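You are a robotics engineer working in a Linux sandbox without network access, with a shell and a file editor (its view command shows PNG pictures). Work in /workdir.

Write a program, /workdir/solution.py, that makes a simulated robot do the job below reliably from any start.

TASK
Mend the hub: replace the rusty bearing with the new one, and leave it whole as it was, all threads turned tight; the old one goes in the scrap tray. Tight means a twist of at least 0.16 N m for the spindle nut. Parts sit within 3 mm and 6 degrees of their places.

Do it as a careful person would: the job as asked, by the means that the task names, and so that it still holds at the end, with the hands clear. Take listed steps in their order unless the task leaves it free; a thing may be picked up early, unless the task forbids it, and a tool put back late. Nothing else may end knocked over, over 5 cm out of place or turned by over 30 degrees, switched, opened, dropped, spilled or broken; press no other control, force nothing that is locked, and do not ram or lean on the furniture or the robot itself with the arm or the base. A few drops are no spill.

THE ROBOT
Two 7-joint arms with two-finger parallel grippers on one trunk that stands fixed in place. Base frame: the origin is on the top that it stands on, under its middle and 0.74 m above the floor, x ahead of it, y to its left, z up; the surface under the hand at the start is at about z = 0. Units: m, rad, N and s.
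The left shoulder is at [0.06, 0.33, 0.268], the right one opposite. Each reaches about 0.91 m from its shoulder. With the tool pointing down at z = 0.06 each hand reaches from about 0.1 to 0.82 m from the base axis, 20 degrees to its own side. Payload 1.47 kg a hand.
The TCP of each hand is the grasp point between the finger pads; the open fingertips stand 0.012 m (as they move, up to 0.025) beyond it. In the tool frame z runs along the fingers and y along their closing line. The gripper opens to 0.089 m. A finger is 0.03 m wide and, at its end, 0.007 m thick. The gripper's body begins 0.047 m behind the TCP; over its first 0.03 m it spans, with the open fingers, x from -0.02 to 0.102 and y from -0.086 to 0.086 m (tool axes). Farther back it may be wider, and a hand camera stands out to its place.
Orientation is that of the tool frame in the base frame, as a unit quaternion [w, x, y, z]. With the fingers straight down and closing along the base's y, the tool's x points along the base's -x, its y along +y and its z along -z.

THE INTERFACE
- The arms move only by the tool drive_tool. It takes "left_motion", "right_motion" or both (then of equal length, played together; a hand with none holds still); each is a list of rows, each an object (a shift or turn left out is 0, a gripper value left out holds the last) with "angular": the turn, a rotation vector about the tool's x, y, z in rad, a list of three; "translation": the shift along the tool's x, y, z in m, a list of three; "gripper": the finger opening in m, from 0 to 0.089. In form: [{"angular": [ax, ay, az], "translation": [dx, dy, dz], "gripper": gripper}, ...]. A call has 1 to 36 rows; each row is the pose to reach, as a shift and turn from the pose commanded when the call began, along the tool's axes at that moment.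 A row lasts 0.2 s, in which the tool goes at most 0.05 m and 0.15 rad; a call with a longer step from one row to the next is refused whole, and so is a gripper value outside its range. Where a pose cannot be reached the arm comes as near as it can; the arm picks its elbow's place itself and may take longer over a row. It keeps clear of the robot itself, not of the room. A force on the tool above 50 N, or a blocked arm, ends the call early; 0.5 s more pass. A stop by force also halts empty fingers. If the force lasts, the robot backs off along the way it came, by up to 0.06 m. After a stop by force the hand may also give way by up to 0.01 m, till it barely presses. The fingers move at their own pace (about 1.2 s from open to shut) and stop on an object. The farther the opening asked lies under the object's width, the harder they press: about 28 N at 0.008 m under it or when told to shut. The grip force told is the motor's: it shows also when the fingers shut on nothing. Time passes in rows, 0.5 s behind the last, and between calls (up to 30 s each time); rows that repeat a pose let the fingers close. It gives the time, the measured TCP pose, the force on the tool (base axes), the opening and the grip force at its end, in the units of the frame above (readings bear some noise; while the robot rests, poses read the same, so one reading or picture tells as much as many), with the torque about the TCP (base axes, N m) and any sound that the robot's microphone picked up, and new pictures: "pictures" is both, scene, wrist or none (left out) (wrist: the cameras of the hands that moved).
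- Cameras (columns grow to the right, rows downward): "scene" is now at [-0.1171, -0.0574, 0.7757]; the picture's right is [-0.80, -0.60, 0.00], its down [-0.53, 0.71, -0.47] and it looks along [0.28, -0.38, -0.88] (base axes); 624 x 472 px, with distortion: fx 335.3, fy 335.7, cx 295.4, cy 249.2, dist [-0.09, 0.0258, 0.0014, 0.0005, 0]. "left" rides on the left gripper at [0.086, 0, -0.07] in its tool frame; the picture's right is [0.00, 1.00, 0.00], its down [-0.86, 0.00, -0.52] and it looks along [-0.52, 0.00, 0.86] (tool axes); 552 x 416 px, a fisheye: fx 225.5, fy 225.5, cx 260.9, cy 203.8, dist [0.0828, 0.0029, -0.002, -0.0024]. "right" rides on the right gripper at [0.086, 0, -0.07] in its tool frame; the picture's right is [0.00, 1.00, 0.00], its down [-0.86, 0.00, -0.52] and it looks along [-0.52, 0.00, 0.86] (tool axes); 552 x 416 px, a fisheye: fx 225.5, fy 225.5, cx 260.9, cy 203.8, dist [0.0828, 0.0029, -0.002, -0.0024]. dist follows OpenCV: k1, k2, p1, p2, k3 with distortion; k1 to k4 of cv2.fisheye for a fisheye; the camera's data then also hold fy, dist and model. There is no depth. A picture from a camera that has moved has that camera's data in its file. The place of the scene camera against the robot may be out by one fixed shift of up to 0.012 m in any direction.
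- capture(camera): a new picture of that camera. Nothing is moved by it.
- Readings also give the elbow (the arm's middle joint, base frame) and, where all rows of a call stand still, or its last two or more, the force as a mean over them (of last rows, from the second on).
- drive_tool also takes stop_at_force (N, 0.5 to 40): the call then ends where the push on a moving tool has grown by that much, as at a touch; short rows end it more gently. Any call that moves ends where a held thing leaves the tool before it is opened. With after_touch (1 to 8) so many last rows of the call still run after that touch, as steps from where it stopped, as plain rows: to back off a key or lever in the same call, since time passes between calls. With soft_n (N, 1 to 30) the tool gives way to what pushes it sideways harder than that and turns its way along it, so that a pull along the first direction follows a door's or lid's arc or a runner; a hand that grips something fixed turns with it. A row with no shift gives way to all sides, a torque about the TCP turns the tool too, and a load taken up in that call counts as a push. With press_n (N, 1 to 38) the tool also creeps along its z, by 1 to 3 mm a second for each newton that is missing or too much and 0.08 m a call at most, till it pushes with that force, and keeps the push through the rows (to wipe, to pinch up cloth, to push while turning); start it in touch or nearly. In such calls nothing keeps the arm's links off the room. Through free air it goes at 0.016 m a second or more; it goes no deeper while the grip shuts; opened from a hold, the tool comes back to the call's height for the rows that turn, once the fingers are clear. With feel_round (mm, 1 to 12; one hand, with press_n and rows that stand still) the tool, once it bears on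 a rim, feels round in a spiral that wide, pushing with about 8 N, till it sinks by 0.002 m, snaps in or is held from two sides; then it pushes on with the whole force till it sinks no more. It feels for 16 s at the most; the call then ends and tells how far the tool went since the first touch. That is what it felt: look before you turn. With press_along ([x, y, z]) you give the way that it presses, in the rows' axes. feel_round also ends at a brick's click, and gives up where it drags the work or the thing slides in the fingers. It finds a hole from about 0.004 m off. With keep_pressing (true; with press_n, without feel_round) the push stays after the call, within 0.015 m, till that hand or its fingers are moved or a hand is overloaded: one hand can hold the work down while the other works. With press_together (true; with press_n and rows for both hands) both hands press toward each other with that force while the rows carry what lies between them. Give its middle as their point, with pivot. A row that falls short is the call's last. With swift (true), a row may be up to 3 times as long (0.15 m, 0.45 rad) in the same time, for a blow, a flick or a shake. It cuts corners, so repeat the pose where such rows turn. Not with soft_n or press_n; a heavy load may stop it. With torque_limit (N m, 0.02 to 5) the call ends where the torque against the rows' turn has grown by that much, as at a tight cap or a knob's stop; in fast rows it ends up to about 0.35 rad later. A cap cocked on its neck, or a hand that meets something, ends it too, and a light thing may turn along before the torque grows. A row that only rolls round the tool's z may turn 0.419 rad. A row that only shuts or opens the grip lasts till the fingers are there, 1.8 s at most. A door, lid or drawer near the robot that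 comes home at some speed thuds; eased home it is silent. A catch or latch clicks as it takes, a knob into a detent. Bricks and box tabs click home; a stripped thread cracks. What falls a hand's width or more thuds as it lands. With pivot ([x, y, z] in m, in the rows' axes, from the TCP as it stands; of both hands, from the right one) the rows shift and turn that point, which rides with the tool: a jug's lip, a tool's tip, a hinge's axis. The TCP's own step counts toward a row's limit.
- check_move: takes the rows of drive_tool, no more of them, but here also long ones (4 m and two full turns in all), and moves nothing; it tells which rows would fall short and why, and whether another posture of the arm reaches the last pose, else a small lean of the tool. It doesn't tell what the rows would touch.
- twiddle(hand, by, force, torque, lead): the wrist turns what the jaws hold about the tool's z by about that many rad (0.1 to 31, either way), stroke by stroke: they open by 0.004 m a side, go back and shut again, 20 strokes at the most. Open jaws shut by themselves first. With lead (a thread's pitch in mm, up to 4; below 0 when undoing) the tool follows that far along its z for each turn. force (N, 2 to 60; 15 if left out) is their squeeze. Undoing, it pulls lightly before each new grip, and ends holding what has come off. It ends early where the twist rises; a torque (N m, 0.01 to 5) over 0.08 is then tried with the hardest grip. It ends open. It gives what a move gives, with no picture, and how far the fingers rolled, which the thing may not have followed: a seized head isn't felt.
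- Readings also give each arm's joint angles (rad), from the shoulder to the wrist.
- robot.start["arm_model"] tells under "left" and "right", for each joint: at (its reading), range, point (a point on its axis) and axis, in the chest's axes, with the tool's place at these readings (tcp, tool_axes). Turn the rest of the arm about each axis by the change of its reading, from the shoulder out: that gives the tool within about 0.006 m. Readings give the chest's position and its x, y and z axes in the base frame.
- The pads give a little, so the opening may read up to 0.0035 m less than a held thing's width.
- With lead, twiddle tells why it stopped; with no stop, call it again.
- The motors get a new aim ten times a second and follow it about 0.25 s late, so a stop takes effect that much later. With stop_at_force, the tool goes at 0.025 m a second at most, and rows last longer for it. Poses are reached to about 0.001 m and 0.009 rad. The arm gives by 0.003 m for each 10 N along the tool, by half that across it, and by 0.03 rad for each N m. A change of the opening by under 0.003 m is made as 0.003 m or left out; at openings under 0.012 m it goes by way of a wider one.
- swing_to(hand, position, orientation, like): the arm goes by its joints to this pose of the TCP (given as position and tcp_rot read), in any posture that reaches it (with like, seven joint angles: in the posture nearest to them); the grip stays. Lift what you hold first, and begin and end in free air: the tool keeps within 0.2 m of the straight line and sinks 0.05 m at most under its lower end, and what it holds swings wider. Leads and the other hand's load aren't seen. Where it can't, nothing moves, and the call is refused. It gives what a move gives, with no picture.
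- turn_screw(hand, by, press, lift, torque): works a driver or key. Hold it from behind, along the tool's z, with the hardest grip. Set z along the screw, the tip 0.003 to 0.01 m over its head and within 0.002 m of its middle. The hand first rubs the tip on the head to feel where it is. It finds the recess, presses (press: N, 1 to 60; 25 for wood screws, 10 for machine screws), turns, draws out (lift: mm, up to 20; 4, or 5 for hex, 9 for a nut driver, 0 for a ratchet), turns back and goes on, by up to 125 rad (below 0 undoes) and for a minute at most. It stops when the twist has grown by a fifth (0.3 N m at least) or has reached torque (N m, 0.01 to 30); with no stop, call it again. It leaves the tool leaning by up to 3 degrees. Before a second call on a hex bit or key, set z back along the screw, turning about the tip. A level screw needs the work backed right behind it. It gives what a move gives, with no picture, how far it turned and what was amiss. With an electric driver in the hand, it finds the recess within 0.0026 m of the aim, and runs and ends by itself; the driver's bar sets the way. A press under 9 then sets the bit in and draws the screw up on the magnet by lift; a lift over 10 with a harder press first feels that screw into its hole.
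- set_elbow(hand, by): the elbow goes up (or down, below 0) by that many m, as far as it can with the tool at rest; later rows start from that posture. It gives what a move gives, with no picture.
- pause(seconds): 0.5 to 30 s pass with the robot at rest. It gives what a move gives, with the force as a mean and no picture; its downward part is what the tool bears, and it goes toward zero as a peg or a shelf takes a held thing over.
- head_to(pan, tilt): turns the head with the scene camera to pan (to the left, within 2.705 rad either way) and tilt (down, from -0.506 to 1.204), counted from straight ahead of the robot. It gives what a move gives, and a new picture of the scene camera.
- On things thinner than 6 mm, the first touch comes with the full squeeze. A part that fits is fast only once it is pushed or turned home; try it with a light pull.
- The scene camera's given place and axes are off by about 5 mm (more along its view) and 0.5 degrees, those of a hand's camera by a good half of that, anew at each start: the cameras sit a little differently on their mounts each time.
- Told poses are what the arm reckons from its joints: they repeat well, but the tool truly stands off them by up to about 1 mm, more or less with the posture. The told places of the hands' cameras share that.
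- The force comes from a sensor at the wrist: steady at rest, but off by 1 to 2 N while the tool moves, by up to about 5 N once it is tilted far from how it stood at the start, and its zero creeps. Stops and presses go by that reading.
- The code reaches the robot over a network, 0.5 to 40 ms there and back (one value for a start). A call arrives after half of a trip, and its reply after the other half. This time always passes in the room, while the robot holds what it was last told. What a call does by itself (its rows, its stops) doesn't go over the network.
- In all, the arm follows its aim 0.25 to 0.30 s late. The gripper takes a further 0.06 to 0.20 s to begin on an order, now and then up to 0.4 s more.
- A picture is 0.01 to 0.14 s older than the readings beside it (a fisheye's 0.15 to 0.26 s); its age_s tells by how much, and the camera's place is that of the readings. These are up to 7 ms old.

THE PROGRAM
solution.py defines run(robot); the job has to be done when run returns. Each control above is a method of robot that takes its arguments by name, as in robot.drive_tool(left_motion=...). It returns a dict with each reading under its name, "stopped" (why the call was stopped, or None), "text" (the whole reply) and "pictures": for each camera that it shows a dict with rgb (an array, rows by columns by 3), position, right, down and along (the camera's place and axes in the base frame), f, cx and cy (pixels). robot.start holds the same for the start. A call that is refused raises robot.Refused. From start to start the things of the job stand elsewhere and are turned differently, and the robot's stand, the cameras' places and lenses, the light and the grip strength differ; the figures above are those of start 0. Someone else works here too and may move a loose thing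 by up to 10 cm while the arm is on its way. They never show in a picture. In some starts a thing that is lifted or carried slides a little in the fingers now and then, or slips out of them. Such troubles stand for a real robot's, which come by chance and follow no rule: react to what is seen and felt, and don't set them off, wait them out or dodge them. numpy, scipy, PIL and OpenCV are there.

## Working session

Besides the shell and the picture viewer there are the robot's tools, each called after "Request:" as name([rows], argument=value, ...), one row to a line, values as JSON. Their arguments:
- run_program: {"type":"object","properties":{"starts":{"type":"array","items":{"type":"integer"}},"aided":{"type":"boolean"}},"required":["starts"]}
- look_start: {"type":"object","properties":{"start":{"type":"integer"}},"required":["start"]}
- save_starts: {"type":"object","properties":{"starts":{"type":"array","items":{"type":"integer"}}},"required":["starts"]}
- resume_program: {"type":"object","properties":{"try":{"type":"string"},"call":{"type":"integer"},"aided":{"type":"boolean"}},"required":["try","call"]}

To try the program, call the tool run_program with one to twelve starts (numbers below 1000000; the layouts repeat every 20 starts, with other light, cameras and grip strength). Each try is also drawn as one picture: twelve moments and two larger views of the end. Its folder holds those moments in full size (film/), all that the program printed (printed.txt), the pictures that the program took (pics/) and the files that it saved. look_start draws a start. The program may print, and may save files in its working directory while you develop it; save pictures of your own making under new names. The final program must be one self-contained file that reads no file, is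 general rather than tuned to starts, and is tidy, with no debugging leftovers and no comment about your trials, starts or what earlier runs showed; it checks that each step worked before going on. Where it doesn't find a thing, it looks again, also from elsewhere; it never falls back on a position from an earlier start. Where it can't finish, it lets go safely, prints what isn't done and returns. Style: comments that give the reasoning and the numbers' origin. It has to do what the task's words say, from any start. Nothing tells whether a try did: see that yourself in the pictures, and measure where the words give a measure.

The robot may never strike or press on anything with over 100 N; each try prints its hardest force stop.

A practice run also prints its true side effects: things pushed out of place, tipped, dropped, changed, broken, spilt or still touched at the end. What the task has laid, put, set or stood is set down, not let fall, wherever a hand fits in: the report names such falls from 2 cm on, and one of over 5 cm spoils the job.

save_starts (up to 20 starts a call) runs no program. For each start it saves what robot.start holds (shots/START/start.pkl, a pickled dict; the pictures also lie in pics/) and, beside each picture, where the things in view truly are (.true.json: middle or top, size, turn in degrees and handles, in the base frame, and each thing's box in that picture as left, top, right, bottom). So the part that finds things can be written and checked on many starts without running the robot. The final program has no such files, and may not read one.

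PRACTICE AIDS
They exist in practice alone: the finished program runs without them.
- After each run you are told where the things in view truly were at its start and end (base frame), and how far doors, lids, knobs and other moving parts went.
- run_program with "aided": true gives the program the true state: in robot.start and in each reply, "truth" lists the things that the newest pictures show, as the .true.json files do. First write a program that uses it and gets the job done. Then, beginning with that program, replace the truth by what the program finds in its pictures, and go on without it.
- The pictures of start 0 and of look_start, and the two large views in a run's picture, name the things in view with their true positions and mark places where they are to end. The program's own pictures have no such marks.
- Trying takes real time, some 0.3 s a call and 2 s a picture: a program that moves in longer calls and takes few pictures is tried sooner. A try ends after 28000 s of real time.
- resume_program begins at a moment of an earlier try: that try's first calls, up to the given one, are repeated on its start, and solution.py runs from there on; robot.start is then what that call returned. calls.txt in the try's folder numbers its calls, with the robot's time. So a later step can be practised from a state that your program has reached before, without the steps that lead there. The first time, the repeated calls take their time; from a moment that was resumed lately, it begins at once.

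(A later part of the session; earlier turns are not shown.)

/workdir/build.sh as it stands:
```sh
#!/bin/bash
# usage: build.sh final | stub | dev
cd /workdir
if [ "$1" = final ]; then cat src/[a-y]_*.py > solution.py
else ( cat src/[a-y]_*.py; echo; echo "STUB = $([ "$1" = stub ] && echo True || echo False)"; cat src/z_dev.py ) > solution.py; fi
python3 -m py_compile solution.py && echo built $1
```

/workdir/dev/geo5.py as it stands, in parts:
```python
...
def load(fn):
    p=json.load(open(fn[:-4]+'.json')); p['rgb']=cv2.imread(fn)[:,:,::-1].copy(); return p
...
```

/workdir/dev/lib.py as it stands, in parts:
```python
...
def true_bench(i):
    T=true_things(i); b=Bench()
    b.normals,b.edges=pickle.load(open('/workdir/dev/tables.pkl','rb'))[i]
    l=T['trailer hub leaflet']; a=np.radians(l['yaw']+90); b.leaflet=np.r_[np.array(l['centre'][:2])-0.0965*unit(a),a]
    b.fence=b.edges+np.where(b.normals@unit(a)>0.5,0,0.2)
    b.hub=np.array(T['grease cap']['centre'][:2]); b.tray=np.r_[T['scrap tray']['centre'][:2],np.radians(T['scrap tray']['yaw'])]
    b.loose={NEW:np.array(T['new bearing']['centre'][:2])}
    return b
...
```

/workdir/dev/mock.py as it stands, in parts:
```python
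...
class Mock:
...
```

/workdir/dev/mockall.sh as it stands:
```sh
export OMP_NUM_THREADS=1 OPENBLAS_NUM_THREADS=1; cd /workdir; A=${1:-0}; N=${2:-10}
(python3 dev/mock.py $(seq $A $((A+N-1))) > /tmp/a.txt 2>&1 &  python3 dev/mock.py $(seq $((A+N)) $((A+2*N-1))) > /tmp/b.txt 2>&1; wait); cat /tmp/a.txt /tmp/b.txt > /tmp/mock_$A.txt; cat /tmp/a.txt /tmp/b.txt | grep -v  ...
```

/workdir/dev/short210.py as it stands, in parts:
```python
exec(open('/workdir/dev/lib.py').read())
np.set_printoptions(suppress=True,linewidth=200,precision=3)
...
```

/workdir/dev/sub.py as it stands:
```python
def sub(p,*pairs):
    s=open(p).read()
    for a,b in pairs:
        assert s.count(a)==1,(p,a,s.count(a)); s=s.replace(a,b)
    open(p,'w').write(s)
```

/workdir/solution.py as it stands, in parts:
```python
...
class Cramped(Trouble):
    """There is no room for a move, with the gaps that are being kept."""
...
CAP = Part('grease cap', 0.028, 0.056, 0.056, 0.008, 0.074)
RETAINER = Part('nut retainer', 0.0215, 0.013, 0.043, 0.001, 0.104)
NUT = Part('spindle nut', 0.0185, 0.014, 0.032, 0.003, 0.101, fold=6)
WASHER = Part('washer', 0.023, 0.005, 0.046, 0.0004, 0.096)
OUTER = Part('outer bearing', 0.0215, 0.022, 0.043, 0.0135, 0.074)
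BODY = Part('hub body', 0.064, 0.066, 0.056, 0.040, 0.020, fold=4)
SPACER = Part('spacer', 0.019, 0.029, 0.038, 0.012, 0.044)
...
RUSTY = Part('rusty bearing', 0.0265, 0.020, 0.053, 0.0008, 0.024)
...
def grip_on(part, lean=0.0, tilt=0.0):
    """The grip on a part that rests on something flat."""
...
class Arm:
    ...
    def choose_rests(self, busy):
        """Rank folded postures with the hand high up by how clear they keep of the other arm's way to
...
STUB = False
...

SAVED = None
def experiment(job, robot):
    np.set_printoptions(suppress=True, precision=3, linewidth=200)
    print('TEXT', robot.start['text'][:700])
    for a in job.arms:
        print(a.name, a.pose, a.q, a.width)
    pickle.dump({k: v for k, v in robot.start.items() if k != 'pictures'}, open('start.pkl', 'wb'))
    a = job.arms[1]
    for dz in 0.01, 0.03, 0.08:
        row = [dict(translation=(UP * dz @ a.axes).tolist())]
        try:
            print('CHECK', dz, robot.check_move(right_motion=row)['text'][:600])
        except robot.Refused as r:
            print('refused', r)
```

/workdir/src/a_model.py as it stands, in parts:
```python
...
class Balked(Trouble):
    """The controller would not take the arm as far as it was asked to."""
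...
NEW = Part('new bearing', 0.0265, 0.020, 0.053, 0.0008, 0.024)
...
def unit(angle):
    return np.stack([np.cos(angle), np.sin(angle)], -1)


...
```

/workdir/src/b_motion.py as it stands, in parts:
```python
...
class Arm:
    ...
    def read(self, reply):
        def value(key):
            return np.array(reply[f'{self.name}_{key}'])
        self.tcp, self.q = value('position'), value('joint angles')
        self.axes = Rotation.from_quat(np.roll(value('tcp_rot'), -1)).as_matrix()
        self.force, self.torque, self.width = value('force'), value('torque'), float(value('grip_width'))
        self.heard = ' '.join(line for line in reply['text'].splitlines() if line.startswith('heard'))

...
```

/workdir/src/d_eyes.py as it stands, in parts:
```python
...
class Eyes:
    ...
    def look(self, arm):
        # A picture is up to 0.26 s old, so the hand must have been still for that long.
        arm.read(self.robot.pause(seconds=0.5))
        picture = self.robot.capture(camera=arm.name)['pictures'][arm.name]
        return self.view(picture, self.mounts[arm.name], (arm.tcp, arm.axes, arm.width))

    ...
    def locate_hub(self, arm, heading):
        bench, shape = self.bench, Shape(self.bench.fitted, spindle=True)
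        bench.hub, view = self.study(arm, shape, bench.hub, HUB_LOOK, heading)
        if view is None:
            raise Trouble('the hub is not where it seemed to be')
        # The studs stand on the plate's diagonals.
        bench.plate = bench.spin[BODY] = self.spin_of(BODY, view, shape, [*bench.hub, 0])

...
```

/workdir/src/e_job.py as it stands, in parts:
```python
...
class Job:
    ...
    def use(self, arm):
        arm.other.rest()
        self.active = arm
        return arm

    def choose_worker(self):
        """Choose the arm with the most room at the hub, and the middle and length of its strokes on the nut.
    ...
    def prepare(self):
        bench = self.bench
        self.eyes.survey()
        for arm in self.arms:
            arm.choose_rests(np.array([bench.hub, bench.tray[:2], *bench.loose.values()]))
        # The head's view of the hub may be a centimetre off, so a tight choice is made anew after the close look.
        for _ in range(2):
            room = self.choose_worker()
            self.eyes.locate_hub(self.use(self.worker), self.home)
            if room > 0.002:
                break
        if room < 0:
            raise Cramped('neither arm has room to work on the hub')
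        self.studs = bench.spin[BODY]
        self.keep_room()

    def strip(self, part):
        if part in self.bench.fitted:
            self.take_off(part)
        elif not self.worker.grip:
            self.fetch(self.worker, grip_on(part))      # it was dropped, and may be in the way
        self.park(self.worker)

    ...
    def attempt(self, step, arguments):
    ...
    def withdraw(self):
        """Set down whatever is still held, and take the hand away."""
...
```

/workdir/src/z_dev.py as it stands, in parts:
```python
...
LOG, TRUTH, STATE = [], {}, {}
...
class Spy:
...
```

```bash
cd /workdir && cat > dev/preps.py <<'EOF'
exec(open('/workdir/dev/mock.py').read().split("if __name__")[0])
import io,contextlib
orig=Eyes.survey; cache={}
for i in map(int,sys.argv[1:]):
    out=[]
    for k in range(6):
        LOG.clear(); TRUTH.clear(); STATE.clear(); STATE['mock']=True; m=Mock(i); job=Job(Spy(m))
        def survey(s):
            if i not in cache:
                orig(s); cache[i]=pickle.dumps({a:getattr(s.bench,a) for a in ('normals','edges','fence','hub','plate','tray','leaflet')}),s.bench.loose[NEW]
            vars(s.bench).update(pickle.loads(cache[i][0])); s.bench.loose[NEW]=cache[i][1]
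            s.bench.hub=m.b.hub+0.016*unit(k*np.pi/3+0.5)
        Eyes.survey=survey; f=io.StringIO()
        with contextlib.redirect_stdout(f):
            try: job.attempt(job.prepare,()); ok=''
            except Trouble as t: ok='FAIL '+str(t)
        out.append(f"{job.worker.name[0]}{round(job.sweep)} t{job.tries} c{sum(e['call']=='capture' for e in LOG)} {m.worst[0]*1000:.0f}{ok}{f.getvalue()[13:50].strip()}")
    print(i,' | '.join(out),flush=True)
EOF
export OMP_NUM_THREADS=1 OPENBLAS_NUM_THREADS=1; time (python3 dev/preps.py $(seq 0 9) > /tmp/p1.txt 2>&1 & python3 dev/preps.py $(seq 10 19) > /tmp/p2.txt 2>&1; wait); cat /tmp/p1.txt /tmp/p2.txt | cut -c1-250
```

```text
0 l2 t0 c3 9 | l2 t0 c3 9 | l2 t0 c3 9 | l2 t0 c3 9 | l2 t0 c3 9 | l2 t0 c3 9
1 r1 t0 c3 0 | r1 t0 c5 0 | r1 t0 c6 -1 | r1 t0 c3 0 | r1 t0 c3 3 | r1 t0 c3 2
2 l2 t0 c3 9 | l2 t0 c3 9 | l2 t0 c3 9 | l2 t0 c3 9 | l2 t0 c3 9 | l2 t0 c3 9
3 l2 t0 c3 9 | l2 t0 c3 9 | l2 t0 c3 9 | l1 t0 c3 9 | l1 t0 c3 9 | l2 t0 c3 9
4 r1 t0 c3 6 | r1 t0 c3 3 | r1 t0 c3 1 | r1 t0 c3 5 | r1 t0 c3 7 | r1 t0 c3 9
5 r2 t0 c3 9 | r2 t0 c3 9 | r2 t0 c3 9 | r2 t0 c3 9 | r2 t0 c3 9 | r2 t0 c3 9
6 l2 t0 c3 9 | l2 t0 c3 9 | l2 t0 c3 9 | l1 t0 c3 9 | l1 t0 c3 9 | l2 t0 c3 9
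7 l2 t0 c3 8 | l2 t0 c3 8 | l2 t0 c3 8 | l2 t0 c3 8 | l2 t0 c3 8 | l2 t0 c3 8
8 l2 t0 c3 9 | l2 t0 c3 9 | l2 t0 c3 9 | l1 t0 c3 9 | l1 t0 c3 9 | l2 t0 c3 9
9 l2 t0 c3 9 | l2 t0 c3 9 | l2 t0 c3 9 | l2 t0 c3 9 | l2 t0 c3 9 | l2 t0 c3 9
10 l2 t0 c3 9 | l2 t0 c3 9 | l2 t0 c3 9 | l1 t0 c3 9 | l1 t0 c3 9 | l2 t0 c3 9
11 r2 t0 c3 9 | r2 t0 c3 9 | r2 t0 c3 5 | r1 t0 c3 2 | r2 t0 c3 9 | r2 t0 c3 9
12 l2 t0 c3 9 | l2 t0 c3 9 | l2 t0 c3 9 | l2 t0 c3 9 | l2 t0 c3 9 | l2 t0 c3 9
13 r1 t0 c3 9 | r1 t0 c3 9 | r1 t0 c3 9 | r1 t0 c3 8 | r2 t0 c3 9 | r2 t0 c3 9
14 l2 t0 c3 9 | l2 t0 c3 9 | l2 t0 c3 9 | l1 t0 c3 9 | l1 t0 c3 9 | l2 t0 c3 9
15 l2 t0 c3 9 | l2 t0 c3 9 | l2 t0 c3 9 | l2 t0 c3 9 | l2 t0 c3 9 | l2 t0 c3 9
16 l1 t0 c3 5 | l1 t0 c3 7 | l1 t0 c3 0 | l2 t0 c3 0 | l2 t0 c3 1 | l1 t0 c3 2
17 r2 t0 c3 9 | r2 t0 c3 9 | r2 t0 c3 9 | r2 t0 c3 9 | r2 t0 c3 9 | r2 t0 c3 9
18 l2 t0 c3 9 | l2 t0 c3 9 | l2 t0 c3 9 | l2 t0 c3 9 | l2 t0 c3 9 | l2 t0 c3 9
19 l2 t0 c3 9 | l2 t0 c3 9 | l2 t0 c3 9 | l1 t0 c3 9 | l1 t0 c3 9 | l2 t0 c3 9
real	1m44.655s
user	3m5.220s
sys	0m2.117s
```

```bash
cd /workdir && python3 - <<'EOF'
exec(open('/workdir/dev/sub.py').read())
sub('src/e_job.py',
("""        # The head's view of the hub may be a centimetre off, so a tight choice is made anew after the close look.
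        for _ in range(2):
            room = self.choose_worker()
            self.eyes.locate_hub(self.use(self.worker), self.home)
            if room > 0.002:
                break
""","""        room = self.choose_worker()
        # The head's view of the hub may be a centimetre off, so the choice is made anew after the close look.
        for _ in self.arms:
            self.eyes.locate_hub(self.use(self.worker), self.home)
            room = self.choose_worker()
            if self.worker is self.active:
                break
"""))
EOF
export OMP_NUM_THREADS=1 OPENBLAS_NUM_THREADS=1; time (python3 dev/preps.py $(seq 0 9) > /tmp/p1.txt 2>&1 & python3 dev/preps.py $(seq 10 19) > /tmp/p2.txt 2>&1; wait); cat /tmp/p1.txt /tmp/p2.txt | cut -c1-200
```

```text
0 l2 t0 c3 9 | l2 t0 c3 9 | l2 t0 c3 9 | l2 t0 c3 9 | l2 t0 c3 9 | l2 t0 c3 9
1 r1 t0 c3 0 | r1 t0 c2 0 | r1 t0 c3 3 | r1 t0 c3 0 | r1 t0 c3 3 | r1 t0 c3 2
2 l2 t0 c3 9 | l2 t0 c3 9 | l2 t0 c3 9 | l2 t0 c3 9 | l2 t0 c3 9 | l2 t0 c3 9
3 l2 t0 c3 9 | l2 t0 c3 9 | l2 t0 c3 9 | l2 t0 c3 9 | l2 t0 c3 9 | l2 t0 c3 9
4 r1 t0 c3 6 | r1 t0 c3 3 | r1 t0 c3 1 | r1 t0 c3 5 | r1 t0 c3 7 | r1 t0 c3 9
5 r2 t0 c3 9 | r2 t0 c3 9 | r2 t0 c3 9 | r2 t0 c3 9 | r2 t0 c3 9 | r2 t0 c3 9
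6 l2 t0 c3 9 | l2 t0 c3 9 | l2 t0 c3 9 | l2 t0 c3 9 | l2 t0 c3 9 | l2 t0 c3 9
7 l2 t0 c3 8 | l2 t0 c3 8 | l2 t0 c3 8 | l2 t0 c3 8 | l2 t0 c3 8 | l2 t0 c3 8
8 l2 t0 c3 9 | l2 t0 c3 9 | l2 t0 c3 9 | l2 t0 c3 9 | l2 t0 c3 9 | l2 t0 c3 9
9 l2 t0 c3 9 | l2 t0 c3 9 | l2 t0 c3 9 | l2 t0 c3 9 | l2 t0 c3 9 | l2 t0 c3 9
10 l2 t0 c3 9 | l2 t0 c3 9 | l2 t0 c3 9 | l2 t0 c3 9 | l2 t0 c3 9 | l2 t0 c3 9
11 r2 t0 c3 9 | r2 t0 c3 9 | r2 t0 c3 5 | r2 t0 c3 2 | r2 t0 c3 9 | r2 t0 c3 9
12 l2 t0 c3 9 | l2 t0 c3 9 | l2 t0 c3 9 | l2 t0 c3 9 | l2 t0 c3 9 | l2 t0 c3 9
13 r1 t0 c3 9 | r1 t0 c3 9 | r1 t0 c3 9 | r1 t0 c3 8 | r1 t0 c3 9 | r1 t0 c3 9
14 l2 t0 c3 9 | l2 t0 c3 9 | l2 t0 c3 9 | l2 t0 c3 9 | l2 t0 c3 9 | l2 t0 c3 9
15 l2 t0 c3 9 | l2 t0 c3 9 | l2 t0 c3 9 | l2 t0 c3 9 | l2 t0 c3 9 | l2 t0 c3 9
16 l2 t0 c3 5 | l2 t0 c3 7 | l2 t0 c3 0 | l2 t0 c3 0 | l2 t0 c3 1 | l2 t0 c3 2
17 r2 t0 c3 9 | r2 t0 c3 9 | r2 t0 c3 9 | r2 t0 c3 9 | r2 t0 c3 9 | r2 t0 c3 9
18 l2 t0 c3 9 | l2 t0 c3 9 | l2 t0 c3 9 | l2 t0 c3 9 | l2 t0 c3 9 | l2 t0 c3 9
19 l2 t0 c3 9 | l2 t0 c3 9 | l2 t0 c3 9 | l2 t0 c3 9 | l2 t0 c3 9 | l2 t0 c3 9
real	1m46.256s
user	3m6.888s
sys	0m2.386s
```

```bash
cd /workdir && time bash dev/mockall.sh 0 10 | sed 's/The nut is tight, at 0.28 N m.//' | cut -c1-190
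```

```text
0   OK   worker left swings 8 picks 8 17s 
1   OK   worker right worst -0.0005 scrap [scrap, set_down, release, jaws, drive] drive [ 0.22 -0.11  0.03  1.31  0.62] swings 16 picks 8 27s 
2   OK   worker left worst -0.0005 scrap [scrap, set_down, release, jaws, drive] drive [ 0.29 -0.44  0.03  1.22  0.62] swings 11 picks 8 18s 
3   OK   worker left worst -0.0021 scrap [scrap, set_down, release, jaws, drive] drive [ 0.33 -0.41  0.03  1.75  0.62] swings 9 picks 8 20s 
4   OK   worker right swings 10 picks 8 19s 
5   OK   worker right swings 16 picks 8 19s 
6   OK   worker left worst -0.0007 scrap [scrap, fetch, pick, travel, swing] swing [ 0.02  0.15  0.17 -0.9  -0.  ] swings 59 picks 9 29s 
7   OK   worker left worst -0.0005 scrap [scrap, set_down, release, jaws, drive] drive [ 0.27  0.14  0.03 -0.26  0.62] swings 11 picks 8 17s 
8   OK   worker left worst -0.0031 scrap [scrap, line, line_to, drive] drive [ 0.27 -0.37  0.12  3.05  0.16] swings 22 picks 9 29s 
9   OK   worker left worst -0.0069 strip washer [strip, park, travel, swing] swing [ 0.32  0.06  0.08 -1.55 -0.  ] swings 57 picks 9 26s 
10   OK   worker left worst -0.0016 scrap [scrap, set_down, release, jaws, drive] drive [ 0.28 -0.39  0.03  1.31  0.62] swings 16 picks 8 27s 
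11   OK   worker right swings 29 picks 8 18s 
12   OK   worker left worst -0.0008 scrap [scrap, fetch, pick, travel, swing] swing [ 0.36 -0.08  0.2  -1.06  0.13] swings 49 picks 9 31s 
13   OK   worker right worst -0.0008 strip spindle nut [strip, park, travel, swing] swing [0.17 0.27 0.14 0.9  0.02] swings 35 picks 9 27s 
14   OK   worker left worst -0.0055 scrap [scrap, set_down, touch, line, line_to, drive] drive [ 0.42 -0.37  0.03  2.71  0.62] swings 17 picks 8 26s 
15   OK   worker left worst -0.0032 scrap [scrap, fetch, pick, travel, swing] swing [ 0.42 -0.14  0.2  -1.27  0.1 ] swings 38 picks 9 28s 
16   OK   worker left worst -0.0011 strip washer [strip, park, travel, drive] drive [ 0.54 -0.2   0.14 -0.52 -0.  ] swings 54 picks 9 30s 
17   OK   worker right worst -0.0005 scrap [scrap, set_down, release, jaws, drive] drive [ 0.21 -0.19  0.03 -0.09  0.62] swings 17 picks 8 18s 
18   OK   worker left worst -0.0023 scrap [scrap, fetch, pick, use, rest, swing] swing [ 0.53 -0.2   0.3   3.86  0.45] swings 53 picks 9 30s 
19   OK   worker left worst -0.0018 scrap [scrap, set_down, release, jaws, drive] drive [ 0.48 -0.31  0.03  2.71  0.62] swings 21 picks 8 21s 
real	4m17.206s
user	7m50.692s
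sys	0m2.584s
```

```bash
cd /workdir && python3 - <<'EOF'
exec(open('/workdir/dev/sub.py').read())
sub('src/e_job.py',("""        room = self.choose_worker()
        # The head's""","""        self.choose_worker()
        # The head's"""))
exec(open('/workdir/dev/lib.py').read())
b=true_bench(10)
open('dev/exp_escape.py','w').write(f'''
SAVED = None
def experiment(job, robot):
    b, (left, right) = job.bench, job.arms
    STATE['job'] = job
    b.normals, b.edges, b.fence, b.leaflet, b.tray = map(np.array, {[x.tolist() for x in (b.normals,b.edges,b.fence,b.leaflet,b.tray)]})
    b.hub, b.plate, b.fitted = np.array([0.196, -0.165]), np.radians(-45), [NEW, SPACER, BODY, OUTER]
    b.loose = {{NUT: np.array([0.216, 0.063]), RETAINER: np.array([0.263, -0.287]), CAP: np.array([0.151, -0.018]), RUSTY: np.array([0.277, -0.404])}}
    b.spin = {{NUT: np.radians(60), BODY: b.plate}}; job.studs = b.plate
    for arm in job.arms:
        arm.choose_rests(np.array([b.hub, b.tray[:2], [0.35, -0.258]]))
    left.rests[0] = left.q
    job.choose_worker(); job.active = right
    right.grip = grip_on(WASHER, 0.68); job.eyes.sightings['right'] = []
    script = [Cramped('scripted'), Balked('scripted')]
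    def refit(part):
        if script:
            raise script.pop(0)
        job.refit(part)
    job.attempt(refit, (WASHER,))
    print('washer on'); job.withdraw()
''')
EOF
./build.sh dev && cat dev/exp_escape.py >> solution.py && python3 -m py_compile solution.py
```

```text
built dev
```

Request:
resume_program(try="044_start210", call=430, aided=true)

```text
start 210: the program ran to its end; ended at 813 s after 75 calls; force stops 0; side effects: none; picture: runs/048_start210/film.png
truly, at the start (base frame, m): new bearing middle [0.35, -0.258, 0.01], turned 46.0 degrees; alloy hub body middle [0.196, -0.165, 0.053], turned -45.0 degrees; grease cap middle [0.196, -0.165, 0.102], turned -45.0 degrees; scrap tray top [0.275, -0.419, 0.004], turned -13.0 degrees; trailer hub leaflet middle [0.461, -0.072, 0.133], turned -44.0 degrees; scrap tray middle [0.275, -0.419, 0.015], turned -13.0 degrees
truly, at the end (base frame, m): alloy hub body middle [0.196, -0.165, 0.053], turned 45.0 degrees; small outer bearing middle [0.196, -0.165, 0.084], turned -27.0 degrees; thick spindle washer middle [0.196, -0.165, 0.098], turned -178.0 degrees; spindle nut middle [0.216, 0.063, 0.007], turned 30.0 degrees; blue nut retainer middle [0.263, -0.287, 0.007], turned -76.0 degrees; grease cap middle [0.151, -0.018, 0.028], turned 0.0 degrees; rusty bearing middle [0.277, -0.404, 0.014], turned 73.0 degrees; scrap tray top [0.275, -0.419, 0.004], turned -13.0 degrees
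Trying again: scripted.
Trying again: scripted.
  23 spot washer 0.82  ([-5.4, -2.1], 0)
Trying again: the washer slipped from the fingers.
  47 spot washer 0.84 0.0 ([-2.0, 0.6], 0)
  50 spot washer 0.82 0.0 ([-2.2, 0.5], 0)
washer on
calls 75 clock 812.7 cpu 3 step refit washer
```

```bash
cd /workdir && python3 dev/log.py 048_start210 1 12 | cut -c1-200; python3 dev/log.py 048_start210 32 47 | cut -c1-200; python3 - <<'EOF'
import pickle,glob
for d in sorted(glob.glob('/workdir/runs/04[368]*')):
    L=pickle.load(open(d+'/log.pkl','rb'))['log']
    for i,e in enumerate(L[:-1]):
        r=e.get('reply')
        if not r or 'state' not in e: continue
        for h in 'left','right':
            g=e['state'][h]['grip']
            if g and 'release' in L[i+1]['where'] and 'take_in' in L[i+1]['where']:
                print(d[-12:],i+1,g[1],e['where'][1:4],'z %.3f'%r[h+'_position'][2],r['stopped'])
EOF
```

```text
1 recover>back_off r [59.6 -234.4 41.9] h90 l39 F [-0.7 0.9 -2.0] Tz 0.06 w43.9  right hand out of reach, approached as far as the arm can: row 1 (row 1: the arm would meet the robot's body; short by 
2 recover>back_off r [59.6 -234.4 41.9] h90 l39 F [-0.8 1.0 -2.0] Tz 0.08 w43.9  right hand out of reach, approached as far as the arm can: row 1 (row 1: the arm would meet the robot's body; short by 
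3 fetch>park>travel>swing r [100.2 -113.2 120.8] h36 l13 F [-0.4 0.5 -1.2] Tz 0.02 w43.9   
4 fetch>park>travel>swing r [168.6 -50.4 250.1] h-23 l-0 F [-0.5 0.1 -0.5] Tz -0.01 w43.9   
5 fetch>park>travel>swing r [243.4 -85.2 188.6] h-23 l10 F [-0.6 0.4 -0.5] Tz 0.02 w43.9   
6 fetch>park>travel>swing r [299.0 -142.2 127.4] h-24 l24 F [-0.5 -0.3 -0.4] Tz -0.03 w43.9   
7 fetch>park>travel>swing r [330.8 -210.9 68.2] h-30 l39 F [-1.1 -1.3 0.1] Tz -0.15 w43.9   
8 fetch>park>travel r [330.7 -210.6 68.5] h-30 l39 F [-0.4 -0.7 0.2] Tz -0.08 w43.9   
9 fetch>park r [330.7 -210.6 68.5] h-30 l39 F [-0.6 -0.9 -0.2] Tz -0.10 w43.9   
10 fetch>park capture
11 fetch>park>set_down r [330.2 -210.6 43.1] h-30 l39 F [-0.4 -0.7 0.1] Tz -0.09 w43.9   
12 fetch>park>set_down>touch r [331.5 -210.6 27.9] h-30 l39 F [-0.2 -0.6 0.2] Tz -0.07 w43.9 STOP  
32 fetch>pick>study capture
33 fetch>pick>travel l [323.2 -204.5 110.0] h-30 l0 F [0.5 -0.7 0.7] Tz -0.01 w59.5   
34 fetch>pick r [191.4 -667.4 576.2] h-69 l-0 F [-0.2 0.5 -0.5] Tz 0.00 w55.9   
35 fetch>pick capture
36 fetch>pick l [323.1 -205.5 109.8] h-30 l0 F [0.4 -0.5 0.8] Tz -0.01 w59.5   
37 fetch>pick>touch l [323.3 -205.3 29.7] h-30 l0 F [0.2 -0.6 1.0] Tz -0.01 w59.5   
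38 fetch>pick>touch l [323.6 -205.6 21.2] h-30 l0 F [0.4 -0.6 1.2] Tz 0.00 w59.5 STOP  
39 fetch>pick l [323.3 -206.2 24.3] h-30 l-0 F [0.3 -0.6 0.4] Tz -0.01 w59.5   
40 fetch>pick>close l [322.4 -206.6 24.1] h-30 l-0 F [-0.2 -0.4 1.1] Tz 0.00 w44.4   
41 fetch>pick l [322.7 -206.0 44.0] h-30 l-0 F [0.2 -0.9 0.4] Tz 0.00 w44.4   
42 put_on>over_spindle>travel l [308.7 -200.9 156.7] h-35 l-0 F [0.6 -0.6 0.9] Tz 0.00 w33.6 stopped in row 8 (left hand): the held thing left the tool; the comman heard: thud 
43 ver_spindle>travel>take_in>release l [308.7 -200.7 156.6] h-35 l-0 F [0.5 -0.6 0.8] Tz -0.01 w59.5   
44 recover>back_off l [308.7 -200.7 156.6] h-35 l-0 F [0.6 -0.6 0.8] Tz 0.00 w59.5   
45 recover>find>travel l [308.2 -200.4 170.2] h-30 l-0 F [0.4 -0.9 0.6] Tz -0.01 w88.8   
46 recover>find r [191.4 -667.4 576.2] h-69 l-0 F [-0.3 0.6 -0.4] Tz 0.00 w55.9   
47 recover>find capture
043_start145 440 washer ['refit', 'put_on', 'over_spindle'] z 0.050 stopped in row 1 (right hand): the held thing left the tool; the commanded pose is now the measured one
043_start156 335 new bearing ['refit', 'put_on', 'over_spindle'] z 0.154 stopped in row 5 (left hand): the held thing left the tool; the commanded pose is now the measured one
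043_start156 374 spacer ['refit', 'put_on', 'over_spindle'] z 0.169 stopped in row 8 (left hand): the held thing left the tool; the commanded pose is now the measured one
043_start156 388 spacer ['refit', 'put_on', 'over_spindle'] z 0.130 stopped in row 4 (left hand): the held thing left the tool; the commanded pose is now the measured one
043_start156 508 washer ['refit', 'put_on', 'over_spindle'] z 0.157 stopped in row 11 (left hand): the held thing left the tool; the commanded pose is now the measured one
046_start210 269 rusty bearing ['scrap', 'take_off', 'draw_off'] z 0.133 stopped in row 21 (left hand): the held thing left the tool; the commanded pose is now the measured one
046_start210 378 new bearing ['refit', 'put_on', 'over_spindle'] z 0.161 stopped in row 17 (left hand): the held thing left the tool; the commanded pose is now the measured one
046_start210 547 washer ['refit', 'put_on', 'over_spindle'] z 0.095 stopped (left hand): the held thing left the tool; the commanded pose is now the measured one
048_start210 42 washer ['refit', 'refit', 'put_on'] z 0.157 stopped in row 8 (left hand): the held thing left the tool; the commanded pose is now the measured one
```

```bash
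cd /workdir && ./build.sh final && cp solution.py dev/final_v2.py && md5sum solution.py && diff dev/final_v1.py solution.py | grep -c '^[<>]' && grep -c "SAVED\|pickle\|STUB" solution.py
```

```text
built final
3884c47703721ab9fb779398989bd544  solution.py
53
0
```

Request:
run_program(starts=[212,213,214,215,216,217,218,219,221,226,229,230], aided=false)

```text
start 212: the program ran to its end; ended at 1082 s after 623 calls; force stops 1, the hardest at 50 N; side effects: none; picture: runs/049_start212/film.png
truly, at the start (base frame, m): new bearing middle [0.354, -0.334, 0.01], turned -57.0 degrees; alloy hub body middle [0.267, -0.236, 0.053], turned -45.0 degrees; grease cap middle [0.267, -0.236, 0.102], turned -45.0 degrees; scrap tray top [0.482, -0.439, 0.004], turned -29.0 degrees; trailer hub leaflet middle [0.378, 0.02, 0.133], turned -47.0 degrees; scrap tray middle [0.482, -0.439, 0.015], turned -29.0 degrees
truly, at the end (base frame, m): alloy hub body middle [0.266, -0.236, 0.053], turned -46.0 degrees; small outer bearing middle [0.267, -0.236, 0.084], turned -162.0 degrees; thick spindle washer middle [0.267, -0.236, 0.098], turned -46.0 degrees; blue nut retainer middle [0.267, -0.236, 0.111], turned -46.0 degrees; grease cap middle [0.266, -0.236, 0.102], turned -43.0 degrees; rusty bearing middle [0.481, -0.441, 0.014], turned -74.0 degrees; scrap tray top [0.482, -0.439, 0.004], turned -29.0 degrees
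The nut is tight, at 0.28 N m.
Trying again: the left arm was stopped in row 3 (left hand): the force on the tool passed its limit at 50 N (the readings are from after the stop); the commanded pose is now the measured one.
The hub is mended.

start 213: the program ran to its end; ended at 1350 s after 827 calls; force stops 0; side effects: none; picture: runs/049_start213/film.png
truly, at the start (base frame, m): new bearing middle [0.094, -0.036, 0.01], turned 174.0 degrees; alloy hub body middle [0.122, 0.145, 0.053], turned -90.0 degrees; grease cap middle [0.122, 0.145, 0.102], turned -90.0 degrees; scrap tray top [0.184, -0.175, 0.004], turned -69.0 degrees; trailer hub leaflet middle [0.484, 0.224, 0.133], turned -79.0 degrees; scrap tray middle [0.184, -0.175, 0.015], turned -69.0 degrees
truly, at the end (base frame, m): new bearing middle [0.122, 0.145, 0.034], turned 68.0 degrees; copper spacer sleeve middle [0.122, 0.145, 0.059], turned -164.0 degrees; alloy hub body middle [0.122, 0.145, 0.053], turned -91.0 degrees; small outer bearing middle [0.122, 0.145, 0.084], turned -11.0 degrees; thick spindle washer middle [0.121, 0.144, 0.098], turned -107.0 degrees; spindle nut middle [0.122, 0.145, 0.107], turned -124.0 degrees; blue nut retainer middle [0.122, 0.145, 0.111], turned -165.0 degrees; grease cap middle [0.122, 0.145, 0.102], turned -161.0 degrees; rusty bearing middle [0.182, -0.175, 0.014], turned -102.0 degrees
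Trying again: the outer bearing slipped from the fingers.
Trying again: the outer bearing slipped from the fingers.
The nut is tight, at 0.33 N m.
The hub is mended.

start 214: the program ran to its end; ended at 752 s after 425 calls; force stops 0; side effects: none; picture: runs/049_start214/film.png
truly, at the start (base frame, m): new bearing middle [0.287, -0.293, 0.01], turned -87.0 degrees; alloy hub body middle [0.196, -0.165, 0.053], turned -45.0 degrees; grease cap middle [0.196, -0.165, 0.102], turned -45.0 degrees; scrap tray top [0.422, -0.374, 0.004], turned -24.0 degrees; trailer hub leaflet middle [0.419, -0.021, 0.133], turned -37.0 degrees; scrap tray middle [0.422, -0.374, 0.015], turned -24.0 degrees
truly, at the end (base frame, m): new bearing middle [0.195, -0.165, 0.034], turned 155.0 degrees; copper spacer sleeve middle [0.196, -0.165, 0.059], turned 63.0 degrees; alloy hub body middle [0.488, 0.222, 0.033], turned -40.0 degrees; small outer bearing middle [0.292, -0.114, 0.011], turned 32.0 degrees; thick spindle washer middle [0.151, 0.063, 0.003], turned -17.0 degrees; spindle nut middle [0.216, -0.353, 0.007], turned 75.0 degrees; blue nut retainer middle [0.137, -0.016, 0.007], turned 30.0 degrees; grease cap middle [0.052, -0.122, 0.028], turned -53.0 degrees; rusty bearing middle [0.421, -0.373, 0.014], turned -141.0 degrees; scrap tray top [0.422, -0.374, 0.004], turned -24.0 degrees
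Trying again: the rusty bearing slipped from the fingers.
Trying again: the new bearing slipped from the fingers.
Trying again: the hub body slipped from the fingers.
Trying again: the left arm finds no clear way.
Trying again: the left arm finds no clear way.
Trying again: the left arm finds no clear way.
Trying again: the left arm finds no clear way.
Trying again: the left arm finds no clear way.
Trying again: the left arm finds no clear way.
Giving up: the left arm finds no clear way. Not done: fit the hub body; fit the outer bearing; fit the washer; fit the spindle nut; fit the nut retainer; fit the grease cap.

start 215: the program ran to its end; ended at 1088 s after 627 calls; force stops 0; side effects: none; picture: runs/049_start215/film.png
truly, at the start (base frame, m): new bearing middle [0.227, -0.396, 0.01], turned -118.0 degrees; alloy hub body middle [0.267, -0.236, 0.053], turned -45.0 degrees; grease cap middle [0.267, -0.236, 0.102], turned -45.0 degrees; scrap tray top [0.457, -0.44, 0.004], turned -37.0 degrees; trailer hub leaflet middle [0.45, -0.047, 0.133], turned -60.0 degrees; scrap tray middle [0.457, -0.44, 0.015], turned -37.0 degrees
truly, at the end (base frame, m): alloy hub body middle [0.267, -0.236, 0.053], turned -45.0 degrees; small outer bearing middle [0.267, -0.235, 0.084], turned 138.0 degrees; thick spindle washer middle [0.267, -0.236, 0.098], turned -44.0 degrees; blue nut retainer middle [0.267, -0.236, 0.111], turned -37.0 degrees; grease cap middle [0.267, -0.236, 0.102], turned -44.0 degrees; rusty bearing middle [0.457, -0.44, 0.014], turned 16.0 degrees; scrap tray top [0.457, -0.44, 0.004], turned -37.0 degrees
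The nut is tight, at 0.29 N m.
The hub is mended.

start 216: the program ran to its end; ended at 1073 s after 612 calls; force stops 0; side effects: none; picture: runs/049_start216/film.png
truly, at the start (base frame, m): new bearing middle [0.337, -0.253, 0.01], turned 40.0 degrees; alloy hub body middle [0.196, -0.236, 0.053], turned -45.0 degrees; grease cap middle [0.196, -0.236, 0.102], turned -45.0 degrees; scrap tray top [0.368, -0.474, 0.004], turned -34.0 degrees; trailer hub leaflet middle [0.374, 0.032, 0.133], turned -28.0 degrees; scrap tray middle [0.368, -0.474, 0.015], turned -34.0 degrees
truly, at the end (base frame, m): alloy hub body middle [0.196, -0.236, 0.053], turned -46.0 degrees; small outer bearing middle [0.196, -0.236, 0.084], turned -31.0 degrees; thick spindle washer middle [0.196, -0.236, 0.098], turned -48.0 degrees; blue nut retainer middle [0.196, -0.236, 0.111], turned -30.0 degrees; grease cap middle [0.196, -0.236, 0.102], turned -63.0 degrees; rusty bearing middle [0.37, -0.474, 0.014], turned 57.0 degrees; scrap tray top [0.368, -0.474, 0.004], turned -34.0 degrees
The nut is tight, at 0.28 N m.
The hub is mended.

start 217: the program ran to its end; ended at 1170 s after 695 calls; force stops 0; side effects: none; picture: runs/049_start217/film.png
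truly, at the start (base frame, m): new bearing middle [0.13, -0.024, 0.01], turned 119.0 degrees; alloy hub body middle [0.172, 0.095, 0.053], turned -90.0 degrees; grease cap middle [0.172, 0.095, 0.102], turned -90.0 degrees; scrap tray top [0.199, -0.19, 0.004], turned -54.0 degrees; trailer hub leaflet middle [0.514, 0.081, 0.133], turned -83.0 degrees; scrap tray middle [0.199, -0.19, 0.015], turned -54.0 degrees
truly, at the end (base frame, m): new bearing middle [0.172, 0.095, 0.034], turned 134.0 degrees; copper spacer sleeve middle [0.172, 0.095, 0.059], turned -122.0 degrees; alloy hub body middle [0.172, 0.094, 0.053], turned -1.0 degrees; small outer bearing middle [0.172, 0.095, 0.084], turned -94.0 degrees; thick spindle washer middle [0.172, 0.096, 0.098], turned -91.0 degrees; spindle nut middle [0.172, 0.095, 0.107], turned -89.0 degrees; blue nut retainer middle [0.172, 0.095, 0.111], turned -120.0 degrees; grease cap middle [0.172, 0.094, 0.102], turned -94.0 degrees; rusty bearing middle [0.2, -0.192, 0.014], turned -157.0 degrees; scrap tray top [0.199, -0.19, 0.004], turned -54.0 degrees
Trying again: the spindle nut slipped from the fingers.
Trying again: the rusty bearing slipped from the fingers.
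Trying again: the spacer is not between the jaws.
The nut is tight, at 0.28 N m.
The hub is mended.

start 218: the program ran to its end; ended at 1187 s after 699 calls; force stops 0; side effects: none; picture: runs/049_start218/film.png
truly, at the start (base frame, m): new bearing middle [0.389, -0.359, 0.01], turned -69.0 degrees; alloy hub body middle [0.267, -0.236, 0.053], turned -45.0 degrees; grease cap middle [0.267, -0.236, 0.102], turned -45.0 degrees; scrap tray top [0.421, -0.517, 0.004], turned -59.0 degrees; trailer hub leaflet middle [0.342, -0.026, 0.133], turned -51.0 degrees; scrap tray middle [0.421, -0.517, 0.015], turned -59.0 degrees
truly, at the end (base frame, m): alloy hub body middle [0.267, -0.235, 0.053], turned -135.0 degrees; small outer bearing middle [0.267, -0.236, 0.084], turned -41.0 degrees; thick spindle washer middle [0.267, -0.236, 0.098], turned -36.0 degrees; blue nut retainer middle [0.267, -0.236, 0.111], turned -89.0 degrees; grease cap middle [0.267, -0.235, 0.102], turned -73.0 degrees; rusty bearing middle [0.421, -0.517, 0.014], turned 37.0 degrees; scrap tray top [0.421, -0.517, 0.004], turned -59.0 degrees
The nut is tight, at 0.27 N m.
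The hub is mended.

start 219: the program ran to its end; ended at 1196 s after 695 calls; force stops 0; side effects: none; picture: runs/049_start219/film.png
truly, at the start (base frame, m): new bearing middle [0.32, -0.2, 0.01], turned -31.0 degrees; alloy hub body middle [0.196, -0.165, 0.053], turned -45.0 degrees; grease cap middle [0.196, -0.165, 0.102], turned -45.0 degrees; scrap tray top [0.485, -0.315, 0.004], turned -19.0 degrees; trailer hub leaflet middle [0.357, 0.034, 0.133], turned -46.0 degrees; scrap tray middle [0.485, -0.315, 0.015], turned -19.0 degrees
truly, at the end (base frame, m): alloy hub body middle [0.196, -0.165, 0.053], turned 135.0 degrees; small outer bearing middle [0.196, -0.164, 0.084], turned -58.0 degrees; thick spindle washer middle [0.195, -0.166, 0.098], turned -47.0 degrees; blue nut retainer middle [0.196, -0.165, 0.111], turned -150.0 degrees; grease cap middle [0.196, -0.165, 0.102], turned -43.0 degrees; rusty bearing middle [0.484, -0.312, 0.014], turned 149.0 degrees; scrap tray top [0.485, -0.315, 0.004], turned -19.0 degrees
Trying again: the rusty bearing is not between the jaws.
Trying again: the left arm fell short of its aim.
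The nut is tight, at 0.29 N m.
The hub is mended.

start 221: the program ran to its end; ended at 1144 s after 692 calls; force stops 0; side effects: none; picture: runs/049_start221/film.png
truly, at the start (base frame, m): new bearing middle [0.232, 0.187, 0.01], turned -1.0 degrees; alloy hub body middle [0.122, 0.195, 0.053], turned -90.0 degrees; grease cap middle [0.122, 0.195, 0.102], turned -90.0 degrees; scrap tray top [0.221, -0.112, 0.004], turned -56.0 degrees; trailer hub leaflet middle [0.463, 0.246, 0.133], turned -78.0 degrees; scrap tray middle [0.221, -0.112, 0.015], turned -56.0 degrees
truly, at the end (base frame, m): new bearing middle [0.122, 0.195, 0.034], turned -1.0 degrees; alloy hub body middle [0.122, 0.194, 0.053], turned -90.0 degrees; grease cap middle [0.122, 0.194, 0.102], turned -16.0 degrees; rusty bearing middle [0.217, -0.113, 0.014], turned -73.0 degrees; scrap tray top [0.221, -0.112, 0.004], turned -56.0 degrees
Trying again: the washer slipped from the fingers.
The nut is tight, at 0.30 N m.
The hub is mended.

start 226: the program ran to its end; ended at 1095 s after 617 calls; force stops 0; side effects: none; picture: runs/049_start226/film.png
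truly, at the start (base frame, m): new bearing middle [0.222, -0.303, 0.01], turned 20.0 degrees; alloy hub body middle [0.196, -0.165, 0.053], turned -45.0 degrees; grease cap middle [0.196, -0.165, 0.102], turned -45.0 degrees; scrap tray top [0.351, -0.442, 0.004], turned -74.0 degrees; trailer hub leaflet middle [0.414, -0.031, 0.133], turned -28.0 degrees; scrap tray middle [0.351, -0.442, 0.015], turned -74.0 degrees
truly, at the end (base frame, m): alloy hub body middle [0.197, -0.165, 0.053], turned -45.0 degrees; small outer bearing middle [0.196, -0.165, 0.084], turned -26.0 degrees; thick spindle washer middle [0.196, -0.165, 0.098], turned -43.0 degrees; blue nut retainer middle [0.196, -0.165, 0.111], turned -45.0 degrees; grease cap middle [0.197, -0.165, 0.102], turned -43.0 degrees; rusty bearing middle [0.351, -0.443, 0.014], turned -180.0 degrees; scrap tray top [0.351, -0.442, 0.004], turned -74.0 degrees
Trying again: the fingers met something beside the outer bearing.
The nut is tight, at 0.28 N m.
The hub is mended.

start 229: the program ran to its end; ended at 1287 s after 739 calls; force stops 0; side effects: none; picture: runs/049_start229/film.png
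truly, at the start (base frame, m): new bearing middle [0.222, -0.376, 0.01], turned -161.0 degrees; alloy hub body middle [0.267, -0.235, 0.053], turned -45.0 degrees; grease cap middle [0.267, -0.235, 0.102], turned -45.0 degrees; scrap tray top [0.451, -0.431, 0.004], turned -28.0 degrees; scrap tray middle [0.451, -0.431, 0.015], turned -28.0 degrees; trailer hub leaflet middle [0.532, -0.125, 0.133], turned -34.0 degrees
truly, at the end (base frame, m): alloy hub body middle [0.267, -0.236, 0.053], turned 44.0 degrees; small outer bearing middle [0.267, -0.236, 0.084], turned -92.0 degrees; thick spindle washer middle [0.267, -0.236, 0.098], turned -31.0 degrees; blue nut retainer middle [0.267, -0.235, 0.111], turned -74.0 degrees; grease cap middle [0.267, -0.236, 0.102], turned -32.0 degrees; rusty bearing middle [0.451, -0.433, 0.014], turned 13.0 degrees; scrap tray top [0.451, -0.431, 0.004], turned -28.0 degrees
Trying again: the new bearing slipped from the fingers.
Trying again: the new bearing is not between the jaws.
Trying again: the washer slipped from the fingers.
The nut is tight, at 0.27 N m.
The hub is mended.

start 230: the program ran to its end; ended at 1039 s after 603 calls; force stops 0; side effects: none; picture: runs/049_start230/film.png
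truly, at the start (base frame, m): new bearing middle [0.35, -0.258, 0.01], turned 46.0 degrees; alloy hub body middle [0.196, -0.165, 0.053], turned -45.0 degrees; grease cap middle [0.196, -0.165, 0.102], turned -45.0 degrees; scrap tray top [0.275, -0.419, 0.004], turned -13.0 degrees; trailer hub leaflet middle [0.461, -0.072, 0.133], turned -44.0 degrees; scrap tray middle [0.275, -0.419, 0.015], turned -13.0 degrees
truly, at the end (base frame, m): alloy hub body middle [0.196, -0.164, 0.053], turned -46.0 degrees; small outer bearing middle [0.196, -0.165, 0.084], turned 49.0 degrees; thick spindle washer middle [0.197, -0.165, 0.098], turned 66.0 degrees; blue nut retainer middle [0.196, -0.165, 0.111], turned 43.0 degrees; grease cap middle [0.196, -0.164, 0.102], turned 106.0 degrees; rusty bearing middle [0.279, -0.404, 0.014], turned 89.0 degrees; scrap tray top [0.275, -0.419, 0.004], turned -13.0 degrees
Trying again: the washer slipped from the fingers.
The nut is tight, at 0.28 N m.
Trying again: the nut retainer slipped from the fingers.
The hub is mended.
```

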